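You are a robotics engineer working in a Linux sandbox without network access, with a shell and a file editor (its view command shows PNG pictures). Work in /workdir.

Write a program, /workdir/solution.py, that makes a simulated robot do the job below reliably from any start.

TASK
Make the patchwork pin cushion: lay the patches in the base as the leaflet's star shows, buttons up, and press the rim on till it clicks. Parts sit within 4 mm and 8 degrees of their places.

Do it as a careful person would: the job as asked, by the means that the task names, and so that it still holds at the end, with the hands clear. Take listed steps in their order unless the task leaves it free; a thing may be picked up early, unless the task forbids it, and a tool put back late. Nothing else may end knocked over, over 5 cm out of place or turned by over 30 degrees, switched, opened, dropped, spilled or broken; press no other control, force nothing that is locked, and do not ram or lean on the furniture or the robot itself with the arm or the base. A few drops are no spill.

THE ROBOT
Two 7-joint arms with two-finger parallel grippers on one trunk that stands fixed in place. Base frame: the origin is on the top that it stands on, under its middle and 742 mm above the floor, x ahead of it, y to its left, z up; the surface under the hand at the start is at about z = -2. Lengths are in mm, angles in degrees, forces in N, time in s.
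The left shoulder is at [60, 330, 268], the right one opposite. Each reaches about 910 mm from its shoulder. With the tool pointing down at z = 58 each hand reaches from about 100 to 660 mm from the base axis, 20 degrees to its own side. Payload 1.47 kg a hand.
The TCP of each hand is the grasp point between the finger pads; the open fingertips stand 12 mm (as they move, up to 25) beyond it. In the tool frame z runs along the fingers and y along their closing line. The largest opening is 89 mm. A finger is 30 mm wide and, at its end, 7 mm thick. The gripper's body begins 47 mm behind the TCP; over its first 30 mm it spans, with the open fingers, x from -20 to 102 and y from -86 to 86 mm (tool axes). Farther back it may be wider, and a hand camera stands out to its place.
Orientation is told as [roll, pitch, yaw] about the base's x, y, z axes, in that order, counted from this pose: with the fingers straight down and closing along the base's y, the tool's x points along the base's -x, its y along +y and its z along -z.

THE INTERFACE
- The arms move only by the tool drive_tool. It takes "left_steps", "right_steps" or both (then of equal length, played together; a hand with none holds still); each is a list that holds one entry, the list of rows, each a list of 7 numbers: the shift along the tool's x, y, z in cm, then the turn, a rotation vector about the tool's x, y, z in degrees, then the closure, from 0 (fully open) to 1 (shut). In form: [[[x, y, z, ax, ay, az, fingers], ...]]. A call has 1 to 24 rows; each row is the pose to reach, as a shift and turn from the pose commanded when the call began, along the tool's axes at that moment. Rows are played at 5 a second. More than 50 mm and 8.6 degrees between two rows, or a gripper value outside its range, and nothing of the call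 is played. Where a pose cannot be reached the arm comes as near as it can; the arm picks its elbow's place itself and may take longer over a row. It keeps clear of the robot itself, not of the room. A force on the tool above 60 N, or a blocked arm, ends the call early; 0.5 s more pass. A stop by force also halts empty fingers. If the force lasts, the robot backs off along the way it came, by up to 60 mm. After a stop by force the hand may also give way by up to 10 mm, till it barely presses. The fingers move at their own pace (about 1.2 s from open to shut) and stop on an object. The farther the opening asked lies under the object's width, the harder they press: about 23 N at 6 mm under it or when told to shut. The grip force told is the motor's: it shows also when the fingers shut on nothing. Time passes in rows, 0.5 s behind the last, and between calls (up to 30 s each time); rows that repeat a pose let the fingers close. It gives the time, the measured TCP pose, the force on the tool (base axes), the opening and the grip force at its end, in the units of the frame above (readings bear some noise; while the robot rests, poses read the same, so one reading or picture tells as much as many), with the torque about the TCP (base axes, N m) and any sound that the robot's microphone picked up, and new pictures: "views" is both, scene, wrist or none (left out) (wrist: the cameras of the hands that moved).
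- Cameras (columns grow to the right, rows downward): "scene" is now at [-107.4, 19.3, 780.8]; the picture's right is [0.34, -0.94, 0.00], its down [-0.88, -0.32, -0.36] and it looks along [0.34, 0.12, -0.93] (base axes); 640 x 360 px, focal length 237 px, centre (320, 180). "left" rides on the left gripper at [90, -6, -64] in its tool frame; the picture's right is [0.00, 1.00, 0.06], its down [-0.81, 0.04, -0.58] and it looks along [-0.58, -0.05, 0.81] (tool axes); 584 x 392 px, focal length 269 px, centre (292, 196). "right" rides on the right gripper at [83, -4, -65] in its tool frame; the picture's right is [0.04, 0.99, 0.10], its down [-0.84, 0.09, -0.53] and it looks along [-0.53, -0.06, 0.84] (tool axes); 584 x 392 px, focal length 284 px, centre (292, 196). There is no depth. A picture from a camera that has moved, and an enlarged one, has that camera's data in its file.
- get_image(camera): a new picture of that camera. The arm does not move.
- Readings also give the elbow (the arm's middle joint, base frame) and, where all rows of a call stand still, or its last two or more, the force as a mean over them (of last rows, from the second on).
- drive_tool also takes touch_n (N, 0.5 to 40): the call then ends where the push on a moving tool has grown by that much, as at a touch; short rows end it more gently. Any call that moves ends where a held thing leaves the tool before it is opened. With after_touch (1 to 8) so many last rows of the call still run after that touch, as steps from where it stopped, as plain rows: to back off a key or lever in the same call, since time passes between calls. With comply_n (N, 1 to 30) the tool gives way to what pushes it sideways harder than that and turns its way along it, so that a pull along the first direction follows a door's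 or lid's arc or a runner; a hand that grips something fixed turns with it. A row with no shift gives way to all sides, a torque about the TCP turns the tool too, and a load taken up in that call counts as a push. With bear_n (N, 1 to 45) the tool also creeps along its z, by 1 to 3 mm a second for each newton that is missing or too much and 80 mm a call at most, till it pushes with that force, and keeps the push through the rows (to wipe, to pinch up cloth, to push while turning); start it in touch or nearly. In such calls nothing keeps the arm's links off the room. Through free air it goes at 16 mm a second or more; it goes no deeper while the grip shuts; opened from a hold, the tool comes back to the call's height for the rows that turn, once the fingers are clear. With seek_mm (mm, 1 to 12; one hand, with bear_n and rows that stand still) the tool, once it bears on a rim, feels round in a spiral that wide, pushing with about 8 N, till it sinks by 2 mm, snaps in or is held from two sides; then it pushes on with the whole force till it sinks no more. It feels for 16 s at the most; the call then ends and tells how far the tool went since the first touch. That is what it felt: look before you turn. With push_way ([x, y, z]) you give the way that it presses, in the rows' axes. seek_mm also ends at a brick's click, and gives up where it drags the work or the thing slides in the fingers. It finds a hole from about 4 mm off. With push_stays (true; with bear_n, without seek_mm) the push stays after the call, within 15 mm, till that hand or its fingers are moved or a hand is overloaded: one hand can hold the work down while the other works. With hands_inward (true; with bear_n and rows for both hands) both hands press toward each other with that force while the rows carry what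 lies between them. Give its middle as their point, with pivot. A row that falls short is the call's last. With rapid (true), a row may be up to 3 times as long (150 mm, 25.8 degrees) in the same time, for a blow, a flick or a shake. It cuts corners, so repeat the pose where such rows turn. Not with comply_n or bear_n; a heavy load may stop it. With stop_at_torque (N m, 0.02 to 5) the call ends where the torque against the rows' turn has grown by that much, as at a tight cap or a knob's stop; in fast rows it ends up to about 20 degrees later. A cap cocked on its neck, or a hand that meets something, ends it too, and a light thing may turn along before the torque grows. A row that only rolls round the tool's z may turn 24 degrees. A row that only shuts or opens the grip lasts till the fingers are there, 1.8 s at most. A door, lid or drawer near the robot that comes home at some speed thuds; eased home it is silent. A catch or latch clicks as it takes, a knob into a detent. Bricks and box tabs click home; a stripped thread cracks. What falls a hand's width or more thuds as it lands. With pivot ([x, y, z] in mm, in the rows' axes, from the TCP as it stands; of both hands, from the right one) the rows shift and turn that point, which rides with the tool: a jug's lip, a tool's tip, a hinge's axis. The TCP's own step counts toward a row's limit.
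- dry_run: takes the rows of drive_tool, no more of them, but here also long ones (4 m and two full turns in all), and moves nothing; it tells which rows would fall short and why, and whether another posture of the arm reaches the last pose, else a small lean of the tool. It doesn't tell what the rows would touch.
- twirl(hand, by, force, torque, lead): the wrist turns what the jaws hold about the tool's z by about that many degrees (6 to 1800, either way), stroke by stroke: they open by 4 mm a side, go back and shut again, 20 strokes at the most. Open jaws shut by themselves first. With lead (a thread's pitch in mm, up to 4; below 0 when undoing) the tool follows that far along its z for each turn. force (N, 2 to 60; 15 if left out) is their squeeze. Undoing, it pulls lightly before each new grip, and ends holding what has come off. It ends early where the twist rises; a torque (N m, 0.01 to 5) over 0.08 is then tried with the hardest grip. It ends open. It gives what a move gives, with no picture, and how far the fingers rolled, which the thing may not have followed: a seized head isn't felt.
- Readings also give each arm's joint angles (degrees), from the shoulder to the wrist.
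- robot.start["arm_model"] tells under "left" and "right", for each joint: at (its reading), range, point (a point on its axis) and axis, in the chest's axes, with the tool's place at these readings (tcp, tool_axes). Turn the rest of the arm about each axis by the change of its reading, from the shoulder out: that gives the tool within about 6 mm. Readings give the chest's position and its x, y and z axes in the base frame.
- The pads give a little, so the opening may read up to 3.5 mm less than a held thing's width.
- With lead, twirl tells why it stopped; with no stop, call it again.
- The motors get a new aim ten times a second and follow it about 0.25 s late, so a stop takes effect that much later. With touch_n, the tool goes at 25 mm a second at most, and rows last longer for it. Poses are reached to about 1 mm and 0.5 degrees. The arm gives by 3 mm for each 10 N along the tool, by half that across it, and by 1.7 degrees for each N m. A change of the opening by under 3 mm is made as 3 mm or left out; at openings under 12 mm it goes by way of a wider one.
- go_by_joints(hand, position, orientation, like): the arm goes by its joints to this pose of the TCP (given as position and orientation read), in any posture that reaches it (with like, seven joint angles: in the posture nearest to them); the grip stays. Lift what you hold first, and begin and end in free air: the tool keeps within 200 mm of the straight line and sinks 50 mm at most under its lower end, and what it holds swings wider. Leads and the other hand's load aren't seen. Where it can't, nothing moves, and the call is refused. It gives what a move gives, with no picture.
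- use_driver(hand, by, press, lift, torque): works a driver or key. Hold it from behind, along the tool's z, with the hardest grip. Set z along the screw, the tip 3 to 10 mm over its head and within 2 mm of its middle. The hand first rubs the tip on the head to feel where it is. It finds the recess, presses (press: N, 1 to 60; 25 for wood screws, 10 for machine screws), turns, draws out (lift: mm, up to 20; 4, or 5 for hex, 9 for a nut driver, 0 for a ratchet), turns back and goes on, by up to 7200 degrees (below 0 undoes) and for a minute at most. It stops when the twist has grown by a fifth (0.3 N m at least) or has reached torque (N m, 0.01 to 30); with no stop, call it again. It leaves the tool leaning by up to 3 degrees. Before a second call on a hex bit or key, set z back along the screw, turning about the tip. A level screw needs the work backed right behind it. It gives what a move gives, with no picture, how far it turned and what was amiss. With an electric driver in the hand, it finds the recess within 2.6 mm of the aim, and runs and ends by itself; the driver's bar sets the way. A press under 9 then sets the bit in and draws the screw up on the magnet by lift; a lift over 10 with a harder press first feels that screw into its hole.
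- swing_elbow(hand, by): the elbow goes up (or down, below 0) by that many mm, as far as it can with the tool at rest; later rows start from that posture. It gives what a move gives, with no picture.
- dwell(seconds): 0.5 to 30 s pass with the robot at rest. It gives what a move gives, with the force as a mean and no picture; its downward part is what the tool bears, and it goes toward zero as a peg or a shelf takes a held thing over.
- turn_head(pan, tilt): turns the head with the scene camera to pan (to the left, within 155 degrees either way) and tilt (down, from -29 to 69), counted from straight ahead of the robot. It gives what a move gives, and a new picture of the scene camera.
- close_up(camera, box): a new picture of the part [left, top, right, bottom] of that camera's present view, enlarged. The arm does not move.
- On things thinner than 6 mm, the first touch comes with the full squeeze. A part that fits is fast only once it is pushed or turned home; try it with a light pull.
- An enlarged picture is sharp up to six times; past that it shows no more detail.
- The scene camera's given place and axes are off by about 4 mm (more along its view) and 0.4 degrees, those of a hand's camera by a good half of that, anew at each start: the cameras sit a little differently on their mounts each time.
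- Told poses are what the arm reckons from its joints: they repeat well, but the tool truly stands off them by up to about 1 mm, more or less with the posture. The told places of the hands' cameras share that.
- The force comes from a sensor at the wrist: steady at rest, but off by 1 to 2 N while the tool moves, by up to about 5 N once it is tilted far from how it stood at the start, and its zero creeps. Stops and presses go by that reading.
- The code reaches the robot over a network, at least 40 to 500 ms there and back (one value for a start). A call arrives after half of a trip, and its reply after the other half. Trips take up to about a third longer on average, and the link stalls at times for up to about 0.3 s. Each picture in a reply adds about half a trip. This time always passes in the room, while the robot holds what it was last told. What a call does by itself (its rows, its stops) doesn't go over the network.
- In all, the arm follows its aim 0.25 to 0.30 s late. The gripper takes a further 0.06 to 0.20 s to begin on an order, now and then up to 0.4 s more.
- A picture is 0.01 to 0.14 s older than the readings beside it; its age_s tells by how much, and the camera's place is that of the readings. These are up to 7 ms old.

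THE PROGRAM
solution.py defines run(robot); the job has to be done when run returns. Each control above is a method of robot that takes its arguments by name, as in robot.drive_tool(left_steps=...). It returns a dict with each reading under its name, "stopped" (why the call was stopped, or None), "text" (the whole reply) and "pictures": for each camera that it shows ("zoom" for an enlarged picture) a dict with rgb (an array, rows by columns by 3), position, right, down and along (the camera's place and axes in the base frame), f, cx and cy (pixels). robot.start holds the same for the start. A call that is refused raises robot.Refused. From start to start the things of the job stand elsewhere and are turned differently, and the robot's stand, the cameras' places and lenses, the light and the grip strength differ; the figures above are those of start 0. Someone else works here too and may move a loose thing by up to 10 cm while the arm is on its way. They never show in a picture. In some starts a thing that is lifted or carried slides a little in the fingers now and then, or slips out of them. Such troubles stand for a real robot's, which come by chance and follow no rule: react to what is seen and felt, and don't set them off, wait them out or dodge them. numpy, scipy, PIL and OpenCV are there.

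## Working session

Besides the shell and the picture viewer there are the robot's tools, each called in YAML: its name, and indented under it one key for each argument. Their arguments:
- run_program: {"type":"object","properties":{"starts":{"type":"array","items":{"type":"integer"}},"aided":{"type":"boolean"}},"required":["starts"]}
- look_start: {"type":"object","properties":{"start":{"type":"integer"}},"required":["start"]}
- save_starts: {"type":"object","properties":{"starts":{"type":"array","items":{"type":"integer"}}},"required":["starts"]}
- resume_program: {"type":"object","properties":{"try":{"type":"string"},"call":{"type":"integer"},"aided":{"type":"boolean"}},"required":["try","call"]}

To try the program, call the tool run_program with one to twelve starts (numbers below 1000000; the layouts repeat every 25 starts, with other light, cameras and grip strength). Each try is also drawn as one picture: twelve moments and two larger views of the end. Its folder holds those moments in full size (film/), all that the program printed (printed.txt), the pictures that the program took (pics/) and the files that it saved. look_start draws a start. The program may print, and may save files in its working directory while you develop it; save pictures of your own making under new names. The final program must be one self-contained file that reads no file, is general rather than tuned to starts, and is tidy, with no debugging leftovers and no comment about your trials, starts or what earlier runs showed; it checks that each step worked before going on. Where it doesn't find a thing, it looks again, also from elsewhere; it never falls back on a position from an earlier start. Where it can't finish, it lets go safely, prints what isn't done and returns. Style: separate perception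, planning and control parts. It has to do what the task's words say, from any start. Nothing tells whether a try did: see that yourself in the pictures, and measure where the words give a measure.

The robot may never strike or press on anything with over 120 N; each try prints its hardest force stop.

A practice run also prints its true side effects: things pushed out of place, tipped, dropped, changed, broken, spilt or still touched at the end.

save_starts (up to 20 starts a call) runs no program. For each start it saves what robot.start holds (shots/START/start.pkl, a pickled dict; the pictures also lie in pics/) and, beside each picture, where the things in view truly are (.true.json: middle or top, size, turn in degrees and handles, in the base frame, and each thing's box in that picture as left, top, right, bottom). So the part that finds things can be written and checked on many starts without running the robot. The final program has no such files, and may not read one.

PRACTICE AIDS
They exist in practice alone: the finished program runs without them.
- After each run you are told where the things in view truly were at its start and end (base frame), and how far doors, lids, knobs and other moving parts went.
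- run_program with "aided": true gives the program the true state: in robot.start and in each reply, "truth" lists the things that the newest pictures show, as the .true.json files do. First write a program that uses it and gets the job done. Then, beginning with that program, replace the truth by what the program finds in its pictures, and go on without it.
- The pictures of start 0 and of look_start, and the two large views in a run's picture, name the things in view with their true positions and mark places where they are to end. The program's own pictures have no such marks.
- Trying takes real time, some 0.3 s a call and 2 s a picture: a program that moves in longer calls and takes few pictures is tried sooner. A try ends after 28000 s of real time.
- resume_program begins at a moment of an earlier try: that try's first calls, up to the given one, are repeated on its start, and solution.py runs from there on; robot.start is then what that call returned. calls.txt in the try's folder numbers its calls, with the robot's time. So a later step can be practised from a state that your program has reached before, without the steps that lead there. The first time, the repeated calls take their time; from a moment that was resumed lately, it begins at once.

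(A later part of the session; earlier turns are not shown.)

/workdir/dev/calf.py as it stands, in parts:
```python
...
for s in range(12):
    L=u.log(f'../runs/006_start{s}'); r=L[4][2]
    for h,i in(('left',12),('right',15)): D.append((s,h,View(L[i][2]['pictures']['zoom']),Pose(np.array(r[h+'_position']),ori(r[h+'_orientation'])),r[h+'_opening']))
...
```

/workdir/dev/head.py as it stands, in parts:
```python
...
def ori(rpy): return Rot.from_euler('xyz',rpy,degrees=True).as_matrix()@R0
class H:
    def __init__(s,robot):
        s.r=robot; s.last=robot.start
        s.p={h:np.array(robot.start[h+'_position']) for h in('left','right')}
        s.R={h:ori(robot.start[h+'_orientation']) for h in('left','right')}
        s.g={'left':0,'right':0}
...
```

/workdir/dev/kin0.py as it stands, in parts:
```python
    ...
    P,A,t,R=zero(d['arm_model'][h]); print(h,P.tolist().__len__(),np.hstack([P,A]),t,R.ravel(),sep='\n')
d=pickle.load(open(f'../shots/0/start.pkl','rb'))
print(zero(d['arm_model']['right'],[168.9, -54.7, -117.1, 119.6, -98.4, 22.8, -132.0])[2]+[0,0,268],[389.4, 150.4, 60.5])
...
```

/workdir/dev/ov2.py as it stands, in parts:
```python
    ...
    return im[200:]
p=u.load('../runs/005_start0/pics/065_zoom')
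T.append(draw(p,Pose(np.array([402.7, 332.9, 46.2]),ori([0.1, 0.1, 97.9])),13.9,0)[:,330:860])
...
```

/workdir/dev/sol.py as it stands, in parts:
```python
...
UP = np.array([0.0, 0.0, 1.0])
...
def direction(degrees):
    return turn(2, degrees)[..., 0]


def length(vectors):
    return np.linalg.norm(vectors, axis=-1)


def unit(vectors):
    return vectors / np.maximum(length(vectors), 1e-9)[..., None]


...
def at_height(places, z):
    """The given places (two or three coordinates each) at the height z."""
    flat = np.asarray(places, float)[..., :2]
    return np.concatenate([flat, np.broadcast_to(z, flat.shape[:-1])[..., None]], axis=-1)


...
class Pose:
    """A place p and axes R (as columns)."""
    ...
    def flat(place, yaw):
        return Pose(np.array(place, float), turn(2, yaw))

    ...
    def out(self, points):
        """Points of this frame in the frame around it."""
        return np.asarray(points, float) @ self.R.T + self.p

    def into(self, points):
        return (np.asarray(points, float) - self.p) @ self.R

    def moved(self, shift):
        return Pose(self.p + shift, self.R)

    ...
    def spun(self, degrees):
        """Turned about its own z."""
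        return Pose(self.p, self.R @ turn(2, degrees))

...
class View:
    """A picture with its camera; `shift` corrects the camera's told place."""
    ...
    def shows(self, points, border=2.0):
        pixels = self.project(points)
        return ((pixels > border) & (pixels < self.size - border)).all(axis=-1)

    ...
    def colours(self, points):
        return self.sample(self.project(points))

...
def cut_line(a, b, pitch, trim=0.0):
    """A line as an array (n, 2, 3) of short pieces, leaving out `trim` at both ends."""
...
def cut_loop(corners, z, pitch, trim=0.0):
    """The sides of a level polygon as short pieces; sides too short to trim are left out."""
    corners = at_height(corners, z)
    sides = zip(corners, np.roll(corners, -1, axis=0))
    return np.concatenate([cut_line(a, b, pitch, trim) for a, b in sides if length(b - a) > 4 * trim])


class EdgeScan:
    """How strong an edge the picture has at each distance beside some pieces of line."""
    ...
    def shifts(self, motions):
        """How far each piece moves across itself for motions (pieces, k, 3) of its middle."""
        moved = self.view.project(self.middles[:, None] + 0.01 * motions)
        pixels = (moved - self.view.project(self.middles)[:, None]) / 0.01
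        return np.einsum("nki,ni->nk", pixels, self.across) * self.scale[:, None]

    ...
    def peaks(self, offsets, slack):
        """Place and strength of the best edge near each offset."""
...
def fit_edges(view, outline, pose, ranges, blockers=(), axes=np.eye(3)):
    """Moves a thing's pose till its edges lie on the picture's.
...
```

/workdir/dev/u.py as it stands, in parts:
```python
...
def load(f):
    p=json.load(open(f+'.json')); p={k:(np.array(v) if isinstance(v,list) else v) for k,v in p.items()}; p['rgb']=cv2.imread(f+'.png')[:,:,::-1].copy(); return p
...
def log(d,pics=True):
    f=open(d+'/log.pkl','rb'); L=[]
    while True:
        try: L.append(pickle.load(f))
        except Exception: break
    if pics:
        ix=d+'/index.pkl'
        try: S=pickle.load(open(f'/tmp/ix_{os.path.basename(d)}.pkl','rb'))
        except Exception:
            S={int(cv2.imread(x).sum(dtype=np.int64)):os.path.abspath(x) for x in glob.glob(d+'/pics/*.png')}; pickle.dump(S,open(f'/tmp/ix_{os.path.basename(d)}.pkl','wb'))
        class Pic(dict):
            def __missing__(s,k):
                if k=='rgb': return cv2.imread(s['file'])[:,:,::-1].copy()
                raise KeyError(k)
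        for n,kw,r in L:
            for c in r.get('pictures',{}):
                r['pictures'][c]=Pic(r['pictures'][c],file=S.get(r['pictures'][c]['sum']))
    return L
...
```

```bash
cd /workdir/dev; cat > calp.py <<'E'
from sol import *
import u,pickle
from head import ori
np.set_printoptions(precision=2,suppress=True,linewidth=200)
d=pickle.load(open('../shots/0/start.pkl','rb')); SH={}
for h,o in(('left',[1.02,.76,.32]),('right',[-2.41,-.67,-.44])):
    SH[h]=-View(d['pictures'][h]).camera.R.T@ori(d[h+'_orientation'])@o
def V(f,h):
    p=u.load('../runs/'+f.replace('/','_start0/pics/')); return View(p,View(p).camera.R@SH[h])
def ring(r,z,n=12): return cut_loop(direction(np.arange(n)*360/n)*r*1.02,z,9)
def button(k,eye):
    b=ring(k[3],k[7]); return [ring(k[3],k[4]),ring(k[5],k[6]),b[(unit(b.mean(1)[:,:2])@unit(eye[:2]))>.2]]
def sides(S,k,eye):
    E=[]
    for a,dist,lo,hi in S:
        n=direction(a); t=direction(a+90)
        E.append(cut_line(n*dist+t*lo+UP*k[1],n*dist+t*hi+UP*k[1],9))
        if n@(eye-n*20)>.15*eye[2]: E.append(cut_line(n*dist+t*lo+UP*k[2],n*dist+t*hi+UP*k[2],9))
    return np.concatenate(E+button(k,eye))
sq=lambda k,eye: sides([(a,k[0],-19,19) for a in(0,90,180,270)],k,eye)
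tr=lambda k,eye: sides([(0,k[8],-24,24),(135,k[9],-25,10),(-135,k[9],-10,25)],k,eye)
def solve(D,k,fix=(),show=False,its=8):
    poses={}
    for v,m,name,P in D: poses[name]=P
    names=list(poses); nk=len(k); off=[np.zeros(3) for _ in D]
    for i,(v,m,name,P) in enumerate(D):
        f=fit_edges(v,lambda e:m(k,e),P,[3,3,.3,0,0,2]); off[i]=f.pose.p-P.p
    for it in range(its):
        N=nk+4*len(names)+3*len(D); H=np.eye(N)*.05; g=np.zeros(N)
        for j in fix:H[j,j]=1e5
        for i,(v,m,name,_) in enumerate(D):
            P=poses[name].moved(off[i]); eye=P.into(v.camera.p); E=P.out(m(k,eye)); sc=EdgeScan(v,E,3); pl,st=sc.peaks(np.zeros(len(E)),1.0 if it<4 else .5); w=st*v.shows(E).all(1)/(1+(pl/(1 if it<5 else .4))**2)/.04
            J=np.zeros((len(E),N)); J[:,:nk]=sc.shifts(np.stack([(P.out(m(k+e*.01,eye))-E).mean(1)/.01 for e in np.eye(nk)],1))
            Jt=sc.shifts(np.broadcast_to(np.eye(3),(len(E),3,3))); a=nk+4*names.index(name); J[:,a:a+3]=Jt; J[:,a+3]=sc.shifts(np.radians(np.cross(UP,E.mean(1)-P.p))[:,None])[:,0]
            b=nk+4*len(names)+3*i; J[:,b:b+3]=Jt; H[b:b+3,b:b+3]+=np.eye(3)/.25; g[b:b+3]-=off[i]/.25
            H+=J.T@(w[:,None]*J); g+=J.T@(w*pl)
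            if show and it==its-1: print(name,off[i],pl.round(1),st.round(1) if show>1 else '')
        x=np.linalg.solve(H,g); k=k+x[:nk]
        for j,n in enumerate(names): poses[n]=poses[n].moved(x[nk+4*j:nk+4*j+3]).spun(x[nk+4*j+3])
        for i in range(len(D)): off[i]=off[i]+x[nk+4*len(names)+3*i:][:3]
    print(k,{n:(p.p,round(p.yaw,1)) for n,p in poses.items()})
if __name__=='__main__':
  Y=Pose.flat([403,333,6],-82); T1=Pose.flat([314,320,6],135); T2=Pose.flat(Pose.flat([413,243,6],96).out([-7,-7,0]),141)
  D=[(V('004/003_zoom','left'),sq,'y',Y),(V('004/007_zoom','left'),sq,'y',Y),(V('005/060_zoom','left'),sq,'y',Y),(V('004/004_zoom','left'),tr,'t2',T2),(V('004/008_zoom','left'),tr,'t1',T1),(V('005/075_left','left'),tr,'t1',T1),(V('004/010_zoom','left'),tr,'t1',T1)]
  solve(D,np.array([23.3,13,2,7,23.5,4.5,26,14,13.4,13.8]),fix=(6,),show=1)
  # side view heights
  from scipy.signal import find_peaks
  for f,P,pt in(('004/020_zoom',T2,(13.4,0)),('004/020_zoom',T2,(-13.8*.707+3,13.8*.707+3)),('004/019_zoom',Y,(23.3,-5))):
    v=V(f,'right'); z=np.arange(-4,18,.05); c=ndimage.gaussian_filter1d(v.colours(P.out(at_height(np.tile(pt,(len(z),1)),z))[None])[0],3,axis=0,order=1); g=length(c); kk,_=find_peaks(g,prominence=.25); print([(round(float(z[i]),1),round(float(c[i].sum()),1)) for i in kk])
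  def base(k,eye):
    E=[]
    for a in(0,90,180,270):
        n=direction(a); t=direction(a+90); e=n@eye
        for dist,z,vis in((k[0],k[1],(90-e)/eye[2]<.55),(k[2],k[3],1),(k[4],k[3],1),(k[5],k[6],e<55),(k[7],k[6],e>100)):
            if vis: E.append(cut_line(n*dist-t*65+UP*z,n*dist+t*65+UP*z,44))
    return np.concatenate(E)
  B=Pose.flat([263,174,6],-88)
  solve([(V(f,'left'),base,'b',B) for f in('004/010_zoom','004/011_zoom','004/012_zoom','004/013_zoom','004/014_zoom','005/067_left','005/068_zoom','005/075_left')],np.array([90.2,9.8,82.3,21.8,72.6,72.4,10,82.5]),fix=(3,),show=1)
E
python3 calp.py
```

```text
y [-0.49 -0.08  0.39] [-0.4 -0.4 -0.4 -0.4 -0.2 -0.2 -0.2 -0.2  0.2  0.2  0.2  0.2  0.   0.   0.  -0.  -0.2 -0.  -0.1 -0.   0.3  0.2  0.1 -0.1  0.3 -0.2 -0.3 -0.2 -0.1  0.1  0.2  0.3  0.3  0.3  0.2 -0.2  0.  -0.2 -0.2
 -0.2 -0.1  0.   0.2  0.3  0.  -0.1 -0.1  0.  -0.3] 
y [ 0.04  0.02 -0.33] [-0.3 -0.3 -0.3 -0.2  0.1  0.1  0.1  0.1  0.2  0.2  0.2  0.2  0.1  0.1  0.1  0.  -0.  -0.  -0.  -0.  -0.1  0.   0.1 -0.1 -0.1 -0.1 -0.2 -0.1 -0.   0.1  0.2  0.2  0.2  0.2  0.1  0.  -0.1 -0.1 -0.1
 -0.1 -0.   0.   0.2  0.2  0.1  0.1  0.1  0.2  0.4] 
y [ 0.45  0.06 -0.05] [-0.1 -0.  -0.1 -0.  -0.2 -0.2 -0.1 -0.2  0.2  0.2  0.1  0.1 -0.2 -0.2 -0.2 -0.2  0.3  0.3  0.3  0.3  0.   0.1 -0.2  0.   0.1  0.1  0.   0.  -0.  -0.2  0.   0.   0.   0.1  0.1  0.1 -0.6 -0.1 -0.1
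 -0.5  0.  -0.  -0.  -0.  -0.1  0.  -0.   0.2  0.1 -0.1] 
t2 [ 0. -0. -0.] [-0.1 -0.  -0.   0.   0.  -0.1 -0.  -0.   0.   0.1 -0.   0.   0.1  0.1 -0.5 -0.3 -0.2 -0.2  0.  -0.  -0.  -0.1  0.1 -0.7  0.2  0.2  0.2 -0.2  0.1  0.1 -0.1 -0.1 -0.1 -0.   0.1 -0.   0.2  0.1 -0.4
  0.2  0.1  0.1 -0.1 -0.   0.2  0.5  0. ] 
t1 [-0.14 -0.01 -0.49] [ 0.   0.   0.1  0.1  0.1 -0.   0.   0.   0.1  0.1  0.2  0.2  0.2  0.1 -0.1  0.  -0.  -0.1 -0.1 -0.1 -0.2 -0.1  0.   0.  -0.5  0.1  0.1  0.  -0.  -0.  -0.1 -0.1 -0.1 -0.   0.   0.1  0.1  0.1  0.2
  0.  -0.   0.6] 
t1 [0.36 0.17 0.6 ] [-0.5 -0.5 -0.4 -0.3 -0.3  0.4  0.3  0.6  0.8  0.5 -0.2 -0.1 -0.1 -0.1 -0.4 -0.2 -0.2 -0.2 -0.1 -0.2 -0.2 -1.4 -0.4  0.3  0.5 -0.1 -0.6 -0.1 -0.1 -0.2 -0.1 -0.1 -0.   0.1  0.  -0.   0.1  0.4  0.2
  0.1 -0.1 -0.1 -0.2 -0.1  0.3  0.1 -0.2] 
t1 [-0.22 -0.15 -0.11] [ 0.8 -0.3 -0.2 -0.1 -0.1 -0.1  0.  -0.  -0.  -0.1  0.  -0.  -0.1  0.3  0.3  0.3  0.6 -0.3 -0.   0.2  0.   0.1 -0.1  0.1 -0.2 -0.1 -0.4  0.6 -0.9 -0.3  0.2  0.1  0.  -0.1 -0.1 -0.1 -0.2 -0.2  1.3
 -0.  -0.3  0.3  0.  -0.  -0.1 -0. ] 
[23.75 11.79  2.46  6.98 23.41  4.5  26.   15.34 13.51 13.94] {'y': (array([403.21, 333.2 ,   5.83]), -81.9), 't2': (array([414.4 , 239.62,   8.37]), 140.8), 't1': (array([311.45, 323.42,   4.73]), 134.9)}
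[(-3.5, 1.3), (-2.9, -0.6), (-2.3, 2.0), (-1.4, 3.0), (-0.2, 1.3), (0.2, -1.5), (0.5, 2.2), (1.6, 1.2), (2.5, -1.7), (3.1, 1.2), (3.8, -0.7), (4.9, 9.2), (6.1, 1.6), (7.0, -2.0), (7.5, 45.5), (8.2, -1.0), (9.4, -3.8), (10.1, -3.7), (11.6, -6.6), (13.0, 3.7), (14.0, -11.1), (15.7, 0.8), (16.0, -1.0), (16.5, 2.8), (17.1, -0.8)]
[(-3.9, -0.9), (-2.5, -1.7), (-1.5, -13.8), (-0.6, -3.5), (0.2, -2.4), (0.9, 4.1), (2.2, 0.9), (2.6, -1.2), (3.1, 2.6), (4.2, 1.6), (4.7, 1.6), (5.1, 1.2), (5.5, -0.8), (5.8, 1.0), (7.0, 2.9), (7.5, 3.3), (8.7, 0.9), (9.5, 1.4), (10.2, 1.1), (11.4, 10.9), (12.1, 1.7), (12.7, 1.2), (13.8, 37.6), (15.1, -2.6), (16.2, -17.1), (16.7, 10.7), (17.7, 1.3)]
[(-3.3, -1.0), (-1.5, -14.3), (-0.7, -3.2), (0.0, -14.1), (0.9, 7.7), (2.0, 1.6), (3.3, 2.5), (4.1, 1.8), (5.0, 1.8), (5.9, 3.7), (6.7, 1.8), (7.6, -1.5), (8.0, 2.5), (8.7, 1.9), (9.9, 1.0), (10.6, 19.8), (11.0, -2.2), (11.7, 2.9), (12.4, 2.4), (13.3, 3.3), (14.3, 1.0), (15.8, -2.7), (16.6, -27.1), (17.0, 2.4), (17.8, 0.7)]
b [ 0.19 -0.92 -0.31] [-0.  -0.3  0.3 -0.1  0.   0.   0.   0.1  0.1  0.  -0.  -0.7 -0.3 -0.1  0.1 -0.1  0.   0.1 -0.  -0.  -0.   0.1  0.5 -2.   0.2  0.9  1.1  0.1  0.3  0.4 -0.3 -0.3 -0.2 -0.1 -0.   0.   0.   0.1 -0.2
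  0.   0.  -0.   0.   0.  -0.  -0.1 -0.  -0. ] 
b [ 0.18  0.01 -0.05] [-0.8 -0.6 -0.8 -0.8 -1.  -0.3  0.2  0.4  0.3 -0.8  0.3  0.2 -0.1 -3.7 -3.7  0.1 -3.7 -3.7 -0.1 -3.7 -3.7 -0.  -3.7 -3.7 -3.7 -3.7 -0.4 -3.7 -3.7 -0.2 -3.7 -3.7  0.3 -3.7 -3.7 -0.2 -0.1  0.5 -0.
 -0.7  0.4 -0.1 -0.2  0.3  0.1 -0.1  0.2  0.1] 
b [ 0.19  0.01 -0.09] [ 0.1 -3.7 -3.7 -0.3 -3.7 -3.7 -0.9 -3.7 -3.7 -0.1 -3.7 -3.7 -3.7 -3.7  0.4 -3.7 -3.7 -0.5 -3.7 -3.7 -0.4 -3.7 -3.7 -0.2 -0.3  0.5  1.   0.1  0.9  0.9 -0.5  0.2 -0.1 -0.4  0.3  1.   0.  -0.3 -0.4
 -0.  -0.3 -0.1  0.  -0.3 -1.1 -0.  -0.4  0.1] 
b [0.04 0.   0.03] [-0.4 -0.6 -0.7 -0.4 -0.6 -0.7 -0.5 -0.6 -0.6 -0.1 -0.2 -0.3 -0.   0.4  0.5 -0.   0.4  1.1 -0.   0.3  0.9  0.2 -0.2  0.4  0.2 -3.6 -3.6  0.5 -3.6 -3.6 -0.  -3.6 -3.6  0.1 -3.6 -3.6 -3.6 -3.6  0.6
 -3.6 -3.6  0.2 -3.6 -3.6  0.2 -3.6 -3.6  0.6] 
b [-0.03 -0.   -0.01] [-3.6 -3.6 -3.6 -3.6 -3.6 -3.6 -3.6 -3.6 -3.3 -3.6 -3.6  0.9 -0.2 -0.2 -0.  -0.9 -0.2  0.  -0.7 -0.1 -0.  -0.6 -0.   0.   1.  -0.1  0.7  0.9 -0.6 -0.7  0.8 -0.6  0.1  0.9  0.5  0.6 -0.2 -3.6 -3.6
  0.1 -0.2 -3.6 -0.3 -0.4 -3.6 -0.  -3.6 -3.6] 
b [-0.13  0.28 -0.17] [ 0.  -0.1 -0.3  0.2  0.  -0.2  0.  -0.1 -0.2  0.   0.   0.   0.2 -0.1 -0.2  0.1  0.1  0.2  0.1  0.1 -1.6  0.1 -0.1 -0.   0.1 -0.1 -0.4  0.4  0.6 -0.  -0.2 -1.5 -0.2  0.1 -0.   1.2 -0.1 -0.9  0.2
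  0.3 -1.3  0.1] 
b [-0.29  0.39 -0.27] [ 0.  -0.8 -0.8  0.1  0.9  0.2 -0.2 -0.4 -0.8 -0.2  0.   0.1 -0.3 -0.1 -0.1 -0.4  0.1  0.2 -0.4 -0.   0.2 -0.1 -0.1 -0.2  0.1 -0.  -0.6  0.2  0.2 -0.2  0.4 -0.2  0.3  0.  -0.1  0.1  0.1 -0.3  0.2
  0.2  0.1  0. ] 
b [-0.14  0.23  0.87] [-0.4 -0.1 -0.1 -0.1  0.1 -0.  -0.  -0.1 -0.1 -0.2  0.7  1.1 -0.1 -0.1  0.4 -0.1  0.1 -0.  -0.2 -0.   0.1 -0.  -0.   0.1  0.1 -0.  -0.4 -0.1 -0.  -2.9 -0.1  1.8 -0.3 -0.5  0.3 -0.6  0.2  0.1  0.1] 
[90.51  9.12 82.53 21.8  72.82 72.99 10.17 82.35] {'b': (array([263.34, 173.9 ,   5.55]), -88.0)}
```

```bash
cd /workdir && ls . src dev runs && cat dev/build.sh && cat src/00_head.py src/10_geom.py src/20_view.py
```

```text
.:
dev
pics
runs
shots
solution.py
src
start0

dev:
build.sh
calf.py
calp.py
ex1.py
ex2.py
head.py
kin0.py
lay.png
lay.py
lay.txt
lay2.py
leaf.py
logger.py
m.png
m2.png
meas.py
mont.py
ov.py
ov2.py
scenes0.png
scenes18.png
scenes9.png
sol.py
u.py

runs:
003_start0
004_start0
005_start0
006_start0
006_start1
006_start10
006_start11
006_start2
006_start3
006_start4
006_start5
006_start6
006_start7
006_start8
006_start9

src:
00_head.py
10_geom.py
20_view.py
22_fit.py
40_kin.py
#!/bin/bash
# usage: build.sh [extra files appended]
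cd /workdir; cat src/[0-9]*.py > dev/sol.py; cat dev/sol.py "$@" > solution.py
"""Makes the patchwork pin cushion: lays thirteen patches as a star and presses the rim on.

Lengths are in mm, angles in degrees, places in the robot's base frame.
"""
import itertools
from dataclasses import dataclass, field, replace

import cv2
import numpy as np
from scipy import ndimage
from scipy.spatial import ConvexHull
from scipy.spatial.transform import Rotation


# ---------------------------------------------------------------------------------------------
# Geometry
# ---------------------------------------------------------------------------------------------

HANDS = ("left", "right")
UP = np.array([0.0, 0.0, 1.0])
TOOL_DOWN = np.diag([-1.0, 1.0, -1.0])


def turn(axis, degrees):
    """Rotation matrices about a base axis (0, 1 or 2) for one angle or an array of angles."""
    a = np.radians(degrees)
    i, j = (axis + 1) % 3, (axis + 2) % 3
    m = np.zeros(np.shape(a) + (3, 3))
    m[..., axis, axis] = 1.0
    m[..., i, i] = m[..., j, j] = np.cos(a)
    m[..., j, i], m[..., i, j] = np.sin(a), -np.sin(a)
    return m


def from_rotvec(degrees):
    return Rotation.from_rotvec(degrees, degrees=True).as_matrix()


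def to_rotvec(matrix):
    return Rotation.from_matrix(matrix).as_rotvec(degrees=True)


def wrap(degrees, period=360.0):
    return (degrees + period / 2) % period - period / 2


def heading(vector):
    return float(np.degrees(np.arctan2(vector[1], vector[0])))


def direction(degrees):
    return turn(2, degrees)[..., 0]


def length(vectors):
    return np.linalg.norm(vectors, axis=-1)


def unit(vectors):
    return vectors / np.maximum(length(vectors), 1e-9)[..., None]


def apart(a, b):
    """Level distance between two places."""
    return length(np.asarray(a)[..., :2] - np.asarray(b)[..., :2])


def at_height(places, z):
    """The given places (two or three coordinates each) at the height z."""
    flat = np.asarray(places, float)[..., :2]
    return np.concatenate([flat, np.broadcast_to(z, flat.shape[:-1])[..., None]], axis=-1)


@dataclass(frozen=True, eq=False)
class Pose:
    """A place p and axes R (as columns)."""
    p: np.ndarray
    R: np.ndarray

    @staticmethod
    def flat(place, yaw):
        return Pose(np.array(place, float), turn(2, yaw))

    @staticmethod
    def tool(place, yaw, pitch=0.0):
        """A tool pose with a level closing line; a positive pitch raises the camera's side."""
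        return Pose(np.array(place, float), turn(2, yaw) @ turn(1, pitch) @ TOOL_DOWN)

    def __matmul__(self, other):
        return Pose(self.p + self.R @ other.p, self.R @ other.R)

    def inverse(self):
        return Pose(-self.R.T @ self.p, self.R.T)

    def out(self, points):
        """Points of this frame in the frame around it."""
        return np.asarray(points, float) @ self.R.T + self.p

    def into(self, points):
        return (np.asarray(points, float) - self.p) @ self.R

    def moved(self, shift):
        return Pose(self.p + shift, self.R)

    def raised(self, by):
        return self.moved(by * UP)

    def spun(self, degrees):
        """Turned about its own z."""
        return Pose(self.p, self.R @ turn(2, degrees))

    def towards(self, other, share):
        swing = to_rotvec(self.R.T @ other.R)
        return Pose(self.p + share * (other.p - self.p), self.R @ from_rotvec(share * swing))

    def gap(self, other):
        """Distance and angle to another pose."""
        return float(length(other.p - self.p)), float(length(to_rotvec(self.R.T @ other.R)))

    @property
    def yaw(self):
        return wrap(heading(self.R[:, 1]) - 90.0)

    @property
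    def tilt(self):
        return float(np.degrees(np.arccos(np.clip(self.R[2, 2], -1, 1))))


# ---------------------------------------------------------------------------------------------
# Perception
# ---------------------------------------------------------------------------------------------

class View:
    """A picture with its camera; `shift` corrects the camera's told place."""

    def __init__(self, picture, shift=(0.0, 0.0, 0.0)):
        self.rgb = np.asarray(picture["rgb"], np.float32)
        axes = np.column_stack([picture[name] for name in ("right", "down", "along")])
        self.camera = Pose(np.asarray(picture["position"], float) + shift, axes)
        self.f = float(picture["f"])
        self.centre = np.array([picture["cx"], picture["cy"]], float)
        self.size = np.array(self.rgb.shape[1::-1], float)

    def project(self, points):
        local = self.camera.into(points)
        return self.centre + self.f * local[..., :2] / np.maximum(local[..., 2:], 1.0)

    def shows(self, points, border=2.0):
        pixels = self.project(points)
        return ((pixels > border) & (pixels < self.size - border)).all(axis=-1)

    def pixel_size(self, points):
        return np.maximum(self.camera.into(points)[..., 2], 1.0) / self.f

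    def sample(self, pixels):
        """Colours at a grid of pixels whose first axis is kept as the rows."""
        grid = np.clip(pixels - 0.5, -1e4, 1e4).astype(np.float32).reshape(len(pixels), -1, 2)
        colours = cv2.remap(self.rgb, grid, None, cv2.INTER_LINEAR, borderMode=cv2.BORDER_REPLICATE)
        return colours.reshape(pixels.shape[:-1] + (3,))

    def colours(self, points):
        return self.sample(self.project(points))

    def slide_to(self, point, z):
        """Where the line of sight through a point meets the height z."""
        ray = point - self.camera.p
        return point + ray * (z - point[2]) / ray[2]

    def box(self, points):
        """The part of the picture that holds these points, or None if it shows none of them."""
        pixels = self.project(points)
        low = np.clip(np.floor(pixels.min(axis=0)), 0, self.size)
        high = np.clip(np.ceil(pixels.max(axis=0)), 0, self.size)
        return [int(v) for v in (*low, *high)] if (high - low).min() > 16 else None
```

```bash
cd /workdir && cat src/22_fit.py src/40_kin.py
```

```text
@dataclass(frozen=True, eq=False)
class Solid:
    """A convex body: the points x with normals @ x <= reach."""
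    normals: np.ndarray
    reach: np.ndarray

    @staticmethod
    def around(points):
        planes = np.unique(ConvexHull(points).equations.round(5), axis=0)
        return Solid(planes[:, :3], -planes[:, 3])

    @staticmethod
    def box(xs, ys, zs):
        return Solid(np.vstack([np.eye(3), -np.eye(3)]),
                     np.array([max(xs), max(ys), max(zs), -min(xs), -min(ys), -min(zs)], float))

    def placed(self, pose):
        normals = self.normals @ pose.R.T
        return Solid(normals, self.reach + normals @ pose.p)

    def grown(self, by):
        return Solid(self.normals, self.reach + by)

    def hides(self, points, eye):
        """Which points have this body between them and the eye."""
        slack = self.reach - self.normals @ eye
        rate = (points - eye) @ self.normals.T
        rate = np.where(np.abs(rate) < 1e-9, 1e-9, rate)
        share = slack / rate
        enters = np.where(rate < 0, share, 0.0).max(axis=-1)
        leaves = np.where(rate > 0, share, 1.0).min(axis=-1)
        return enters < leaves


def hidden(points, eye, solids):
    covered = np.zeros(np.shape(points)[:-1], bool)
    for solid in solids:
        covered |= solid.hides(points, eye)
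    return covered


def cut_line(a, b, pitch, trim=0.0):
    """A line as an array (n, 2, 3) of short pieces, leaving out `trim` at both ends."""
    a, b = np.asarray(a, float), np.asarray(b, float)
    inset = trim * unit(b - a)
    count = max(1, round((length(b - a) - 2 * trim) / pitch))
    stops = np.linspace(a + inset, b - inset, count + 1)
    return np.stack([stops[:-1], stops[1:]], axis=1)


def cut_loop(corners, z, pitch, trim=0.0):
    """The sides of a level polygon as short pieces; sides too short to trim are left out."""
    corners = at_height(corners, z)
    sides = zip(corners, np.roll(corners, -1, axis=0))
    return np.concatenate([cut_line(a, b, pitch, trim) for a, b in sides if length(b - a) > 4 * trim])


class EdgeScan:
    """How strong an edge the picture has at each distance beside some pieces of line."""

    def __init__(self, view, pieces, reach):
        self.view, self.middles = view, pieces.mean(axis=1)
        self.scale = view.pixel_size(self.middles)
        ends = view.project(pieces)
        along = unit(ends[:, 1] - ends[:, 0])
        self.across = np.stack([along[:, 1], -along[:, 0]], axis=1)
        self.step = float(np.median(self.scale)) / 2
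        self.half = int(reach / self.step) + 8
        offsets = np.arange(-self.half, self.half + 1) * self.step / self.scale[:, None]
        spots = np.linspace(ends[:, 0], ends[:, 1], 9, axis=1)
        pixels = spots[:, None] + offsets[:, :, None, None] * self.across[:, None, None]
        ranked = np.sort(view.sample(pixels), axis=2)  # the middle values pass over printed dots
        profile = ranked[:, :, 2:6].mean(axis=2)
        slope = length(ndimage.gaussian_filter1d(profile, 1.8, axis=1, order=1))
        level = ndimage.uniform_filter1d(length(profile), 25, axis=1) + 60.0
        self.slope = slope
        self.strength = slope / (slope + 0.014 * level)

    def shifts(self, motions):
        """How far each piece moves across itself for motions (pieces, k, 3) of its middle."""
        moved = self.view.project(self.middles[:, None] + 0.01 * motions)
        pixels = (moved - self.view.project(self.middles)[:, None]) / 0.01
        return np.einsum("nki,ni->nk", pixels, self.across) * self.scale[:, None]

    def support(self, offsets, slack):
        """Edge strength within `slack` of the offsets (..., pieces)."""
        size = 2 * int(slack / self.step) + 1
        spread = ndimage.maximum_filter1d(self.strength, size, axis=1)
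        spread = ndimage.uniform_filter1d(spread, size, axis=1)
        index = np.clip(np.rint(offsets / self.step).astype(int) + self.half, 0, 2 * self.half)
        return spread[np.arange(len(spread)), index]

    def peaks(self, offsets, slack):
        """Place and strength of the best edge near each offset."""
        s, rows = self.slope, np.arange(len(self.slope))
        places = (np.arange(1, 2 * self.half) - self.half) * self.step
        summit = (s[:, 1:-1] >= s[:, :-2]) & (s[:, 1:-1] > s[:, 2:])
        nearness = np.exp(-0.5 * ((places - offsets[:, None]) / slack) ** 2)
        k = np.argmax(summit * nearness * s[:, 1:-1], axis=1)
        before, top, after = s[rows, k], s[rows, k + 1], s[rows, k + 2]
        fine = np.clip(0.5 * (after - before) / np.maximum(2 * top - before - after, 1e-6), -1, 1)
        return places[k] + fine * self.step, self.strength[rows, k + 1] * summit[rows, k]


@dataclass(frozen=True, eq=False)
class Fit:
    pose: Pose
    score: float  # mean edge strength along the visible outline, 0 to 1
    seen: int     # how many pieces of the outline were in sight


def best_motion(scan, shifts, ranges, finest):
    """Coarse-to-fine search for the small motion that puts the most pieces on edges."""
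    lever = np.maximum(np.abs(shifts).max(axis=0), 1e-3)
    spans = ranges * lever
    step = max(finest, spans.max() / 6)
    while np.prod(2 * np.floor(spans / step + 0.4) + 1) > 6000:
        step *= 1.2
    counts = np.floor(spans / step + 0.4).astype(int)
    tries = np.array(list(itertools.product(*(range(-n, n + 1) for n in counts)))) * step / lever
    while True:
        merit = scan.support(tries @ shifts.T, 0.6 * step).mean(axis=1)
        merit -= 0.01 * ((tries / np.maximum(ranges, 1e-6)) ** 2).sum(axis=1)
        tries = tries[np.argsort(-merit)[:12]]
        if step <= finest:
            return tries[0]
        step /= 2
        around = itertools.product(*((-1, 0, 1) if span > 0.6 * step else (0,) for span in spans))
        tries = (tries[:, None] + np.array(list(around)) * step / lever).reshape(-1, 6)
        tries = np.unique(np.clip(tries, -ranges, ranges).round(4), axis=0)


def fit_edges(view, outline, pose, ranges, blockers=(), axes=np.eye(3)):
    """Moves a thing's pose till its edges lie on the picture's.

    outline(eye) gives the pieces of edge that the thing shows to an eye, all in its own frame.
    ranges bound the three shifts and three turns along and about `axes`.
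    """
    ranges = np.array(ranges, float)
    firmness = np.diag(1 / np.maximum(ranges / 2, 1e-3) ** 2)
    total, fit = np.zeros(6), Fit(pose, 0.0, 0)
    for share in (1.0, 0.25, 0.0):
        pieces = fit.pose.out(outline(fit.pose.into(view.camera.p)))
        clear = view.shows(pieces) & ~hidden(pieces, view.camera.p, blockers)
        pieces = pieces[clear.all(axis=1)]
        if len(pieces) < 5:
            return Fit(fit.pose, 0.0, len(pieces))
        arms = pieces.mean(axis=1) - fit.pose.p
        motions = np.concatenate([np.broadcast_to(axes.T, (len(arms), 3, 3)),
                                  np.radians(np.cross(axes.T, arms[:, None]))], axis=1)
        scan = EdgeScan(view, pieces, 2.0 + share * length(length(motions).max(axis=0) * ranges))
        shifts = scan.shifts(motions)
        noise = max(0.2, scan.step)
        motion = best_motion(scan, shifts, share * ranges, 2 * noise)
        for slack in (3 * noise, 2 * noise, 2 * noise, 1.5 * noise):
            places, strength = scan.peaks(shifts @ motion, 3 * noise)
            weight = strength / (1 + ((places - shifts @ motion) / slack) ** 2) ** 2 / noise ** 2
            motion = np.linalg.solve(shifts.T @ (weight[:, None] * shifts) + firmness,
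                                     shifts.T @ (weight * places) - firmness @ total)
        total += motion
        agreement = np.exp(-0.5 * ((places - shifts @ motion) / (2.5 * noise)) ** 2)
        moved = Pose(fit.pose.p + axes @ motion[:3], from_rotvec(axes @ motion[3:]) @ fit.pose.R)
        fit = Fit(moved, float(np.mean(strength * agreement)), len(pieces))
    return fit


class Kinematics:
    """One arm's chain, taken from the robot's own arm model, and its bulk as spheres."""

    FLANGE = np.diag([-1.0, -1.0, 1.0])
    # Link (0 is the fixed foot, 7 the tool), middle in that link's frame, radius.
    SPHERES = (
        (0, (0, 0, -250), 64), (0, (0, 0, -190), 52), (0, (0, 0, -130), 52),
        (1, (0, 0, -70), 54), (1, (0, -12, 0), 58), (1, (0, 40, 0), 54), (2, (0, 78, 0), 54),
        (2, (0, 88, 60), 46), (2, (0, 84, 125), 50), (2, (0, 40, 125), 54), (2, (0, 0, 145), 54),
        (3, (0, 0, 205), 50), (3, (30, 0, 255), 54), (3, (52, 0, 293), 52),
        (4, (0, -38, 0), 48), (4, (0, -75, 0), 48), (4, (-35, -84, 50), 42),
        (4, (-72, -76, 105), 46), (4, (-77, -38, 110), 46),
        (4, (-77, 0, 130), 46), (4, (-77, 0, 185), 44),
        (5, (0, 0, -115), 44), (5, (0, -35, -65), 40), (5, (0, -48, 0), 44),
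        (6, (0, 5, 0), 45), (6, (-45, 0, -10), 48), (6, (-76, 0, -20), 48),
        (6, (-76, 0, 40), 44), (6, (-76, 0, 85), 44),
    )

    def __init__(self, model, chest):
        points, axes = [], []
        unwound = Pose(np.zeros(3), np.eye(3))
        for point, axis, reading in zip(model["point"], model["axis"], model["at"]):
            points.append(unwound.out(point))
            axes.append(unwound.R @ axis)
            back = from_rotvec(-reading * unit(np.array(axis)))
            unwound = unwound @ Pose(point - back @ point, back)
        self.signs = np.sign(np.sum(axes, axis=1))
        self.range = np.array(model["range"], float)
        self.shoulder = points[0] + chest
        self.upper = points[3] - points[0]
        self.fore = points[4] - points[3]
        self.hand = unwound.out(model["tcp"]) - points[4]
        self.links, middles, self.radii = (np.array(c) for c in zip(*self.SPHERES))
        self.middles = middles * [1, self.signs[0], 1]  # the two arms mirror each other

    def frames(self, joints):
        """Origins (n, 8, 3) and axes (n, 8, 3, 3) of all links for n postures."""
        angles = np.atleast_2d(joints) * self.signs
        axes = [np.broadcast_to(np.eye(3), (len(angles), 3, 3))]
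        for i in range(7):
            axes.append(axes[-1] @ turn(1 if i % 2 else 2, angles[:, i]))
        axes[7] = axes[7] @ self.FLANGE
        shoulder = np.broadcast_to(self.shoulder, (len(angles), 3))
        elbow = shoulder + axes[3] @ self.upper
        wrist = elbow + axes[4] @ self.fore
        tcp = wrist + axes[6] @ self.hand
        return np.stack([shoulder] * 4 + [elbow, wrist, wrist, tcp], 1), np.stack(axes, 1)

    def tool(self, joints):
        origins, axes = self.frames(joints)
        return Pose(origins[0, 7], axes[0, 7])

    def spheres(self, joints):
        """Middles (n, spheres, 3) of the arm's spheres for n postures."""
        origins, axes = self.frames(joints)
        return origins[:, self.links] + np.einsum("nkij,kj->nki", axes[:, self.links], self.middles)

    def postures(self, pose, step=2.0, spare=3.0):
        """A sample (n, 7) of all postures that reach a tool pose inside the joints' ranges."""
        flange = pose.R @ self.FLANGE
        seen = flange.T @ (self.shoulder - pose.p)
        q7 = wrap(np.arange(-180.0, 180.0, step) - heading(seen))
        back = turn(2, q7) @ seen + self.hand
        upper, fore = length(self.upper), length(self.fore)
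        cosine = (length(back) ** 2 - upper ** 2 - fore ** 2) / (2 * upper * fore)
        straight = np.arctan2(self.upper[0], self.upper[2]) - np.arctan2(self.fore[0], self.fore[2])
        q4 = np.degrees(straight + np.arccos(np.clip(cosine, -1, 1)))
        behind = -(turn(1, -q4) @ self.upper) - self.fore
        sine = -back[:, 1] / behind[:, 0]
        good = (np.abs(cosine) < 0.995) & (np.abs(sine) < 1)
        q5 = np.degrees(np.arcsin(sine[good]))
        q5 = np.concatenate([q5, 180.0 - q5])
        q4, q7, back, behind = (np.concatenate([v[good]] * 2) for v in (q4, q7, back, behind))
        q6 = np.degrees(np.arctan2(behind[:, 0] * np.cos(np.radians(q5)), behind[:, 2])
                        - np.arctan2(back[:, 0], back[:, 2]))
        m = flange @ turn(2, -q7) @ turn(1, -q6) @ turn(2, -q5) @ turn(1, -q4)
        q1 = np.degrees(np.arctan2(m[:, 1, 2], m[:, 0, 2]))
        q2 = np.degrees(np.arccos(np.clip(m[:, 2, 2], -1, 1)))
        q3 = np.degrees(np.arctan2(m[:, 2, 1], -m[:, 2, 0]))
        found = np.concatenate([np.stack([q1, q2, q3, q4, q5, q6, q7], 1),
                                np.stack([q1 + 180, -q2, q3 + 180, q4, q5, q6, q7], 1)])
        found = wrap(found * self.signs)
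        inside = (found > self.range[:, 0] + spare) & (found < self.range[:, 1] - spare)
        return found[inside.all(axis=1)]
```

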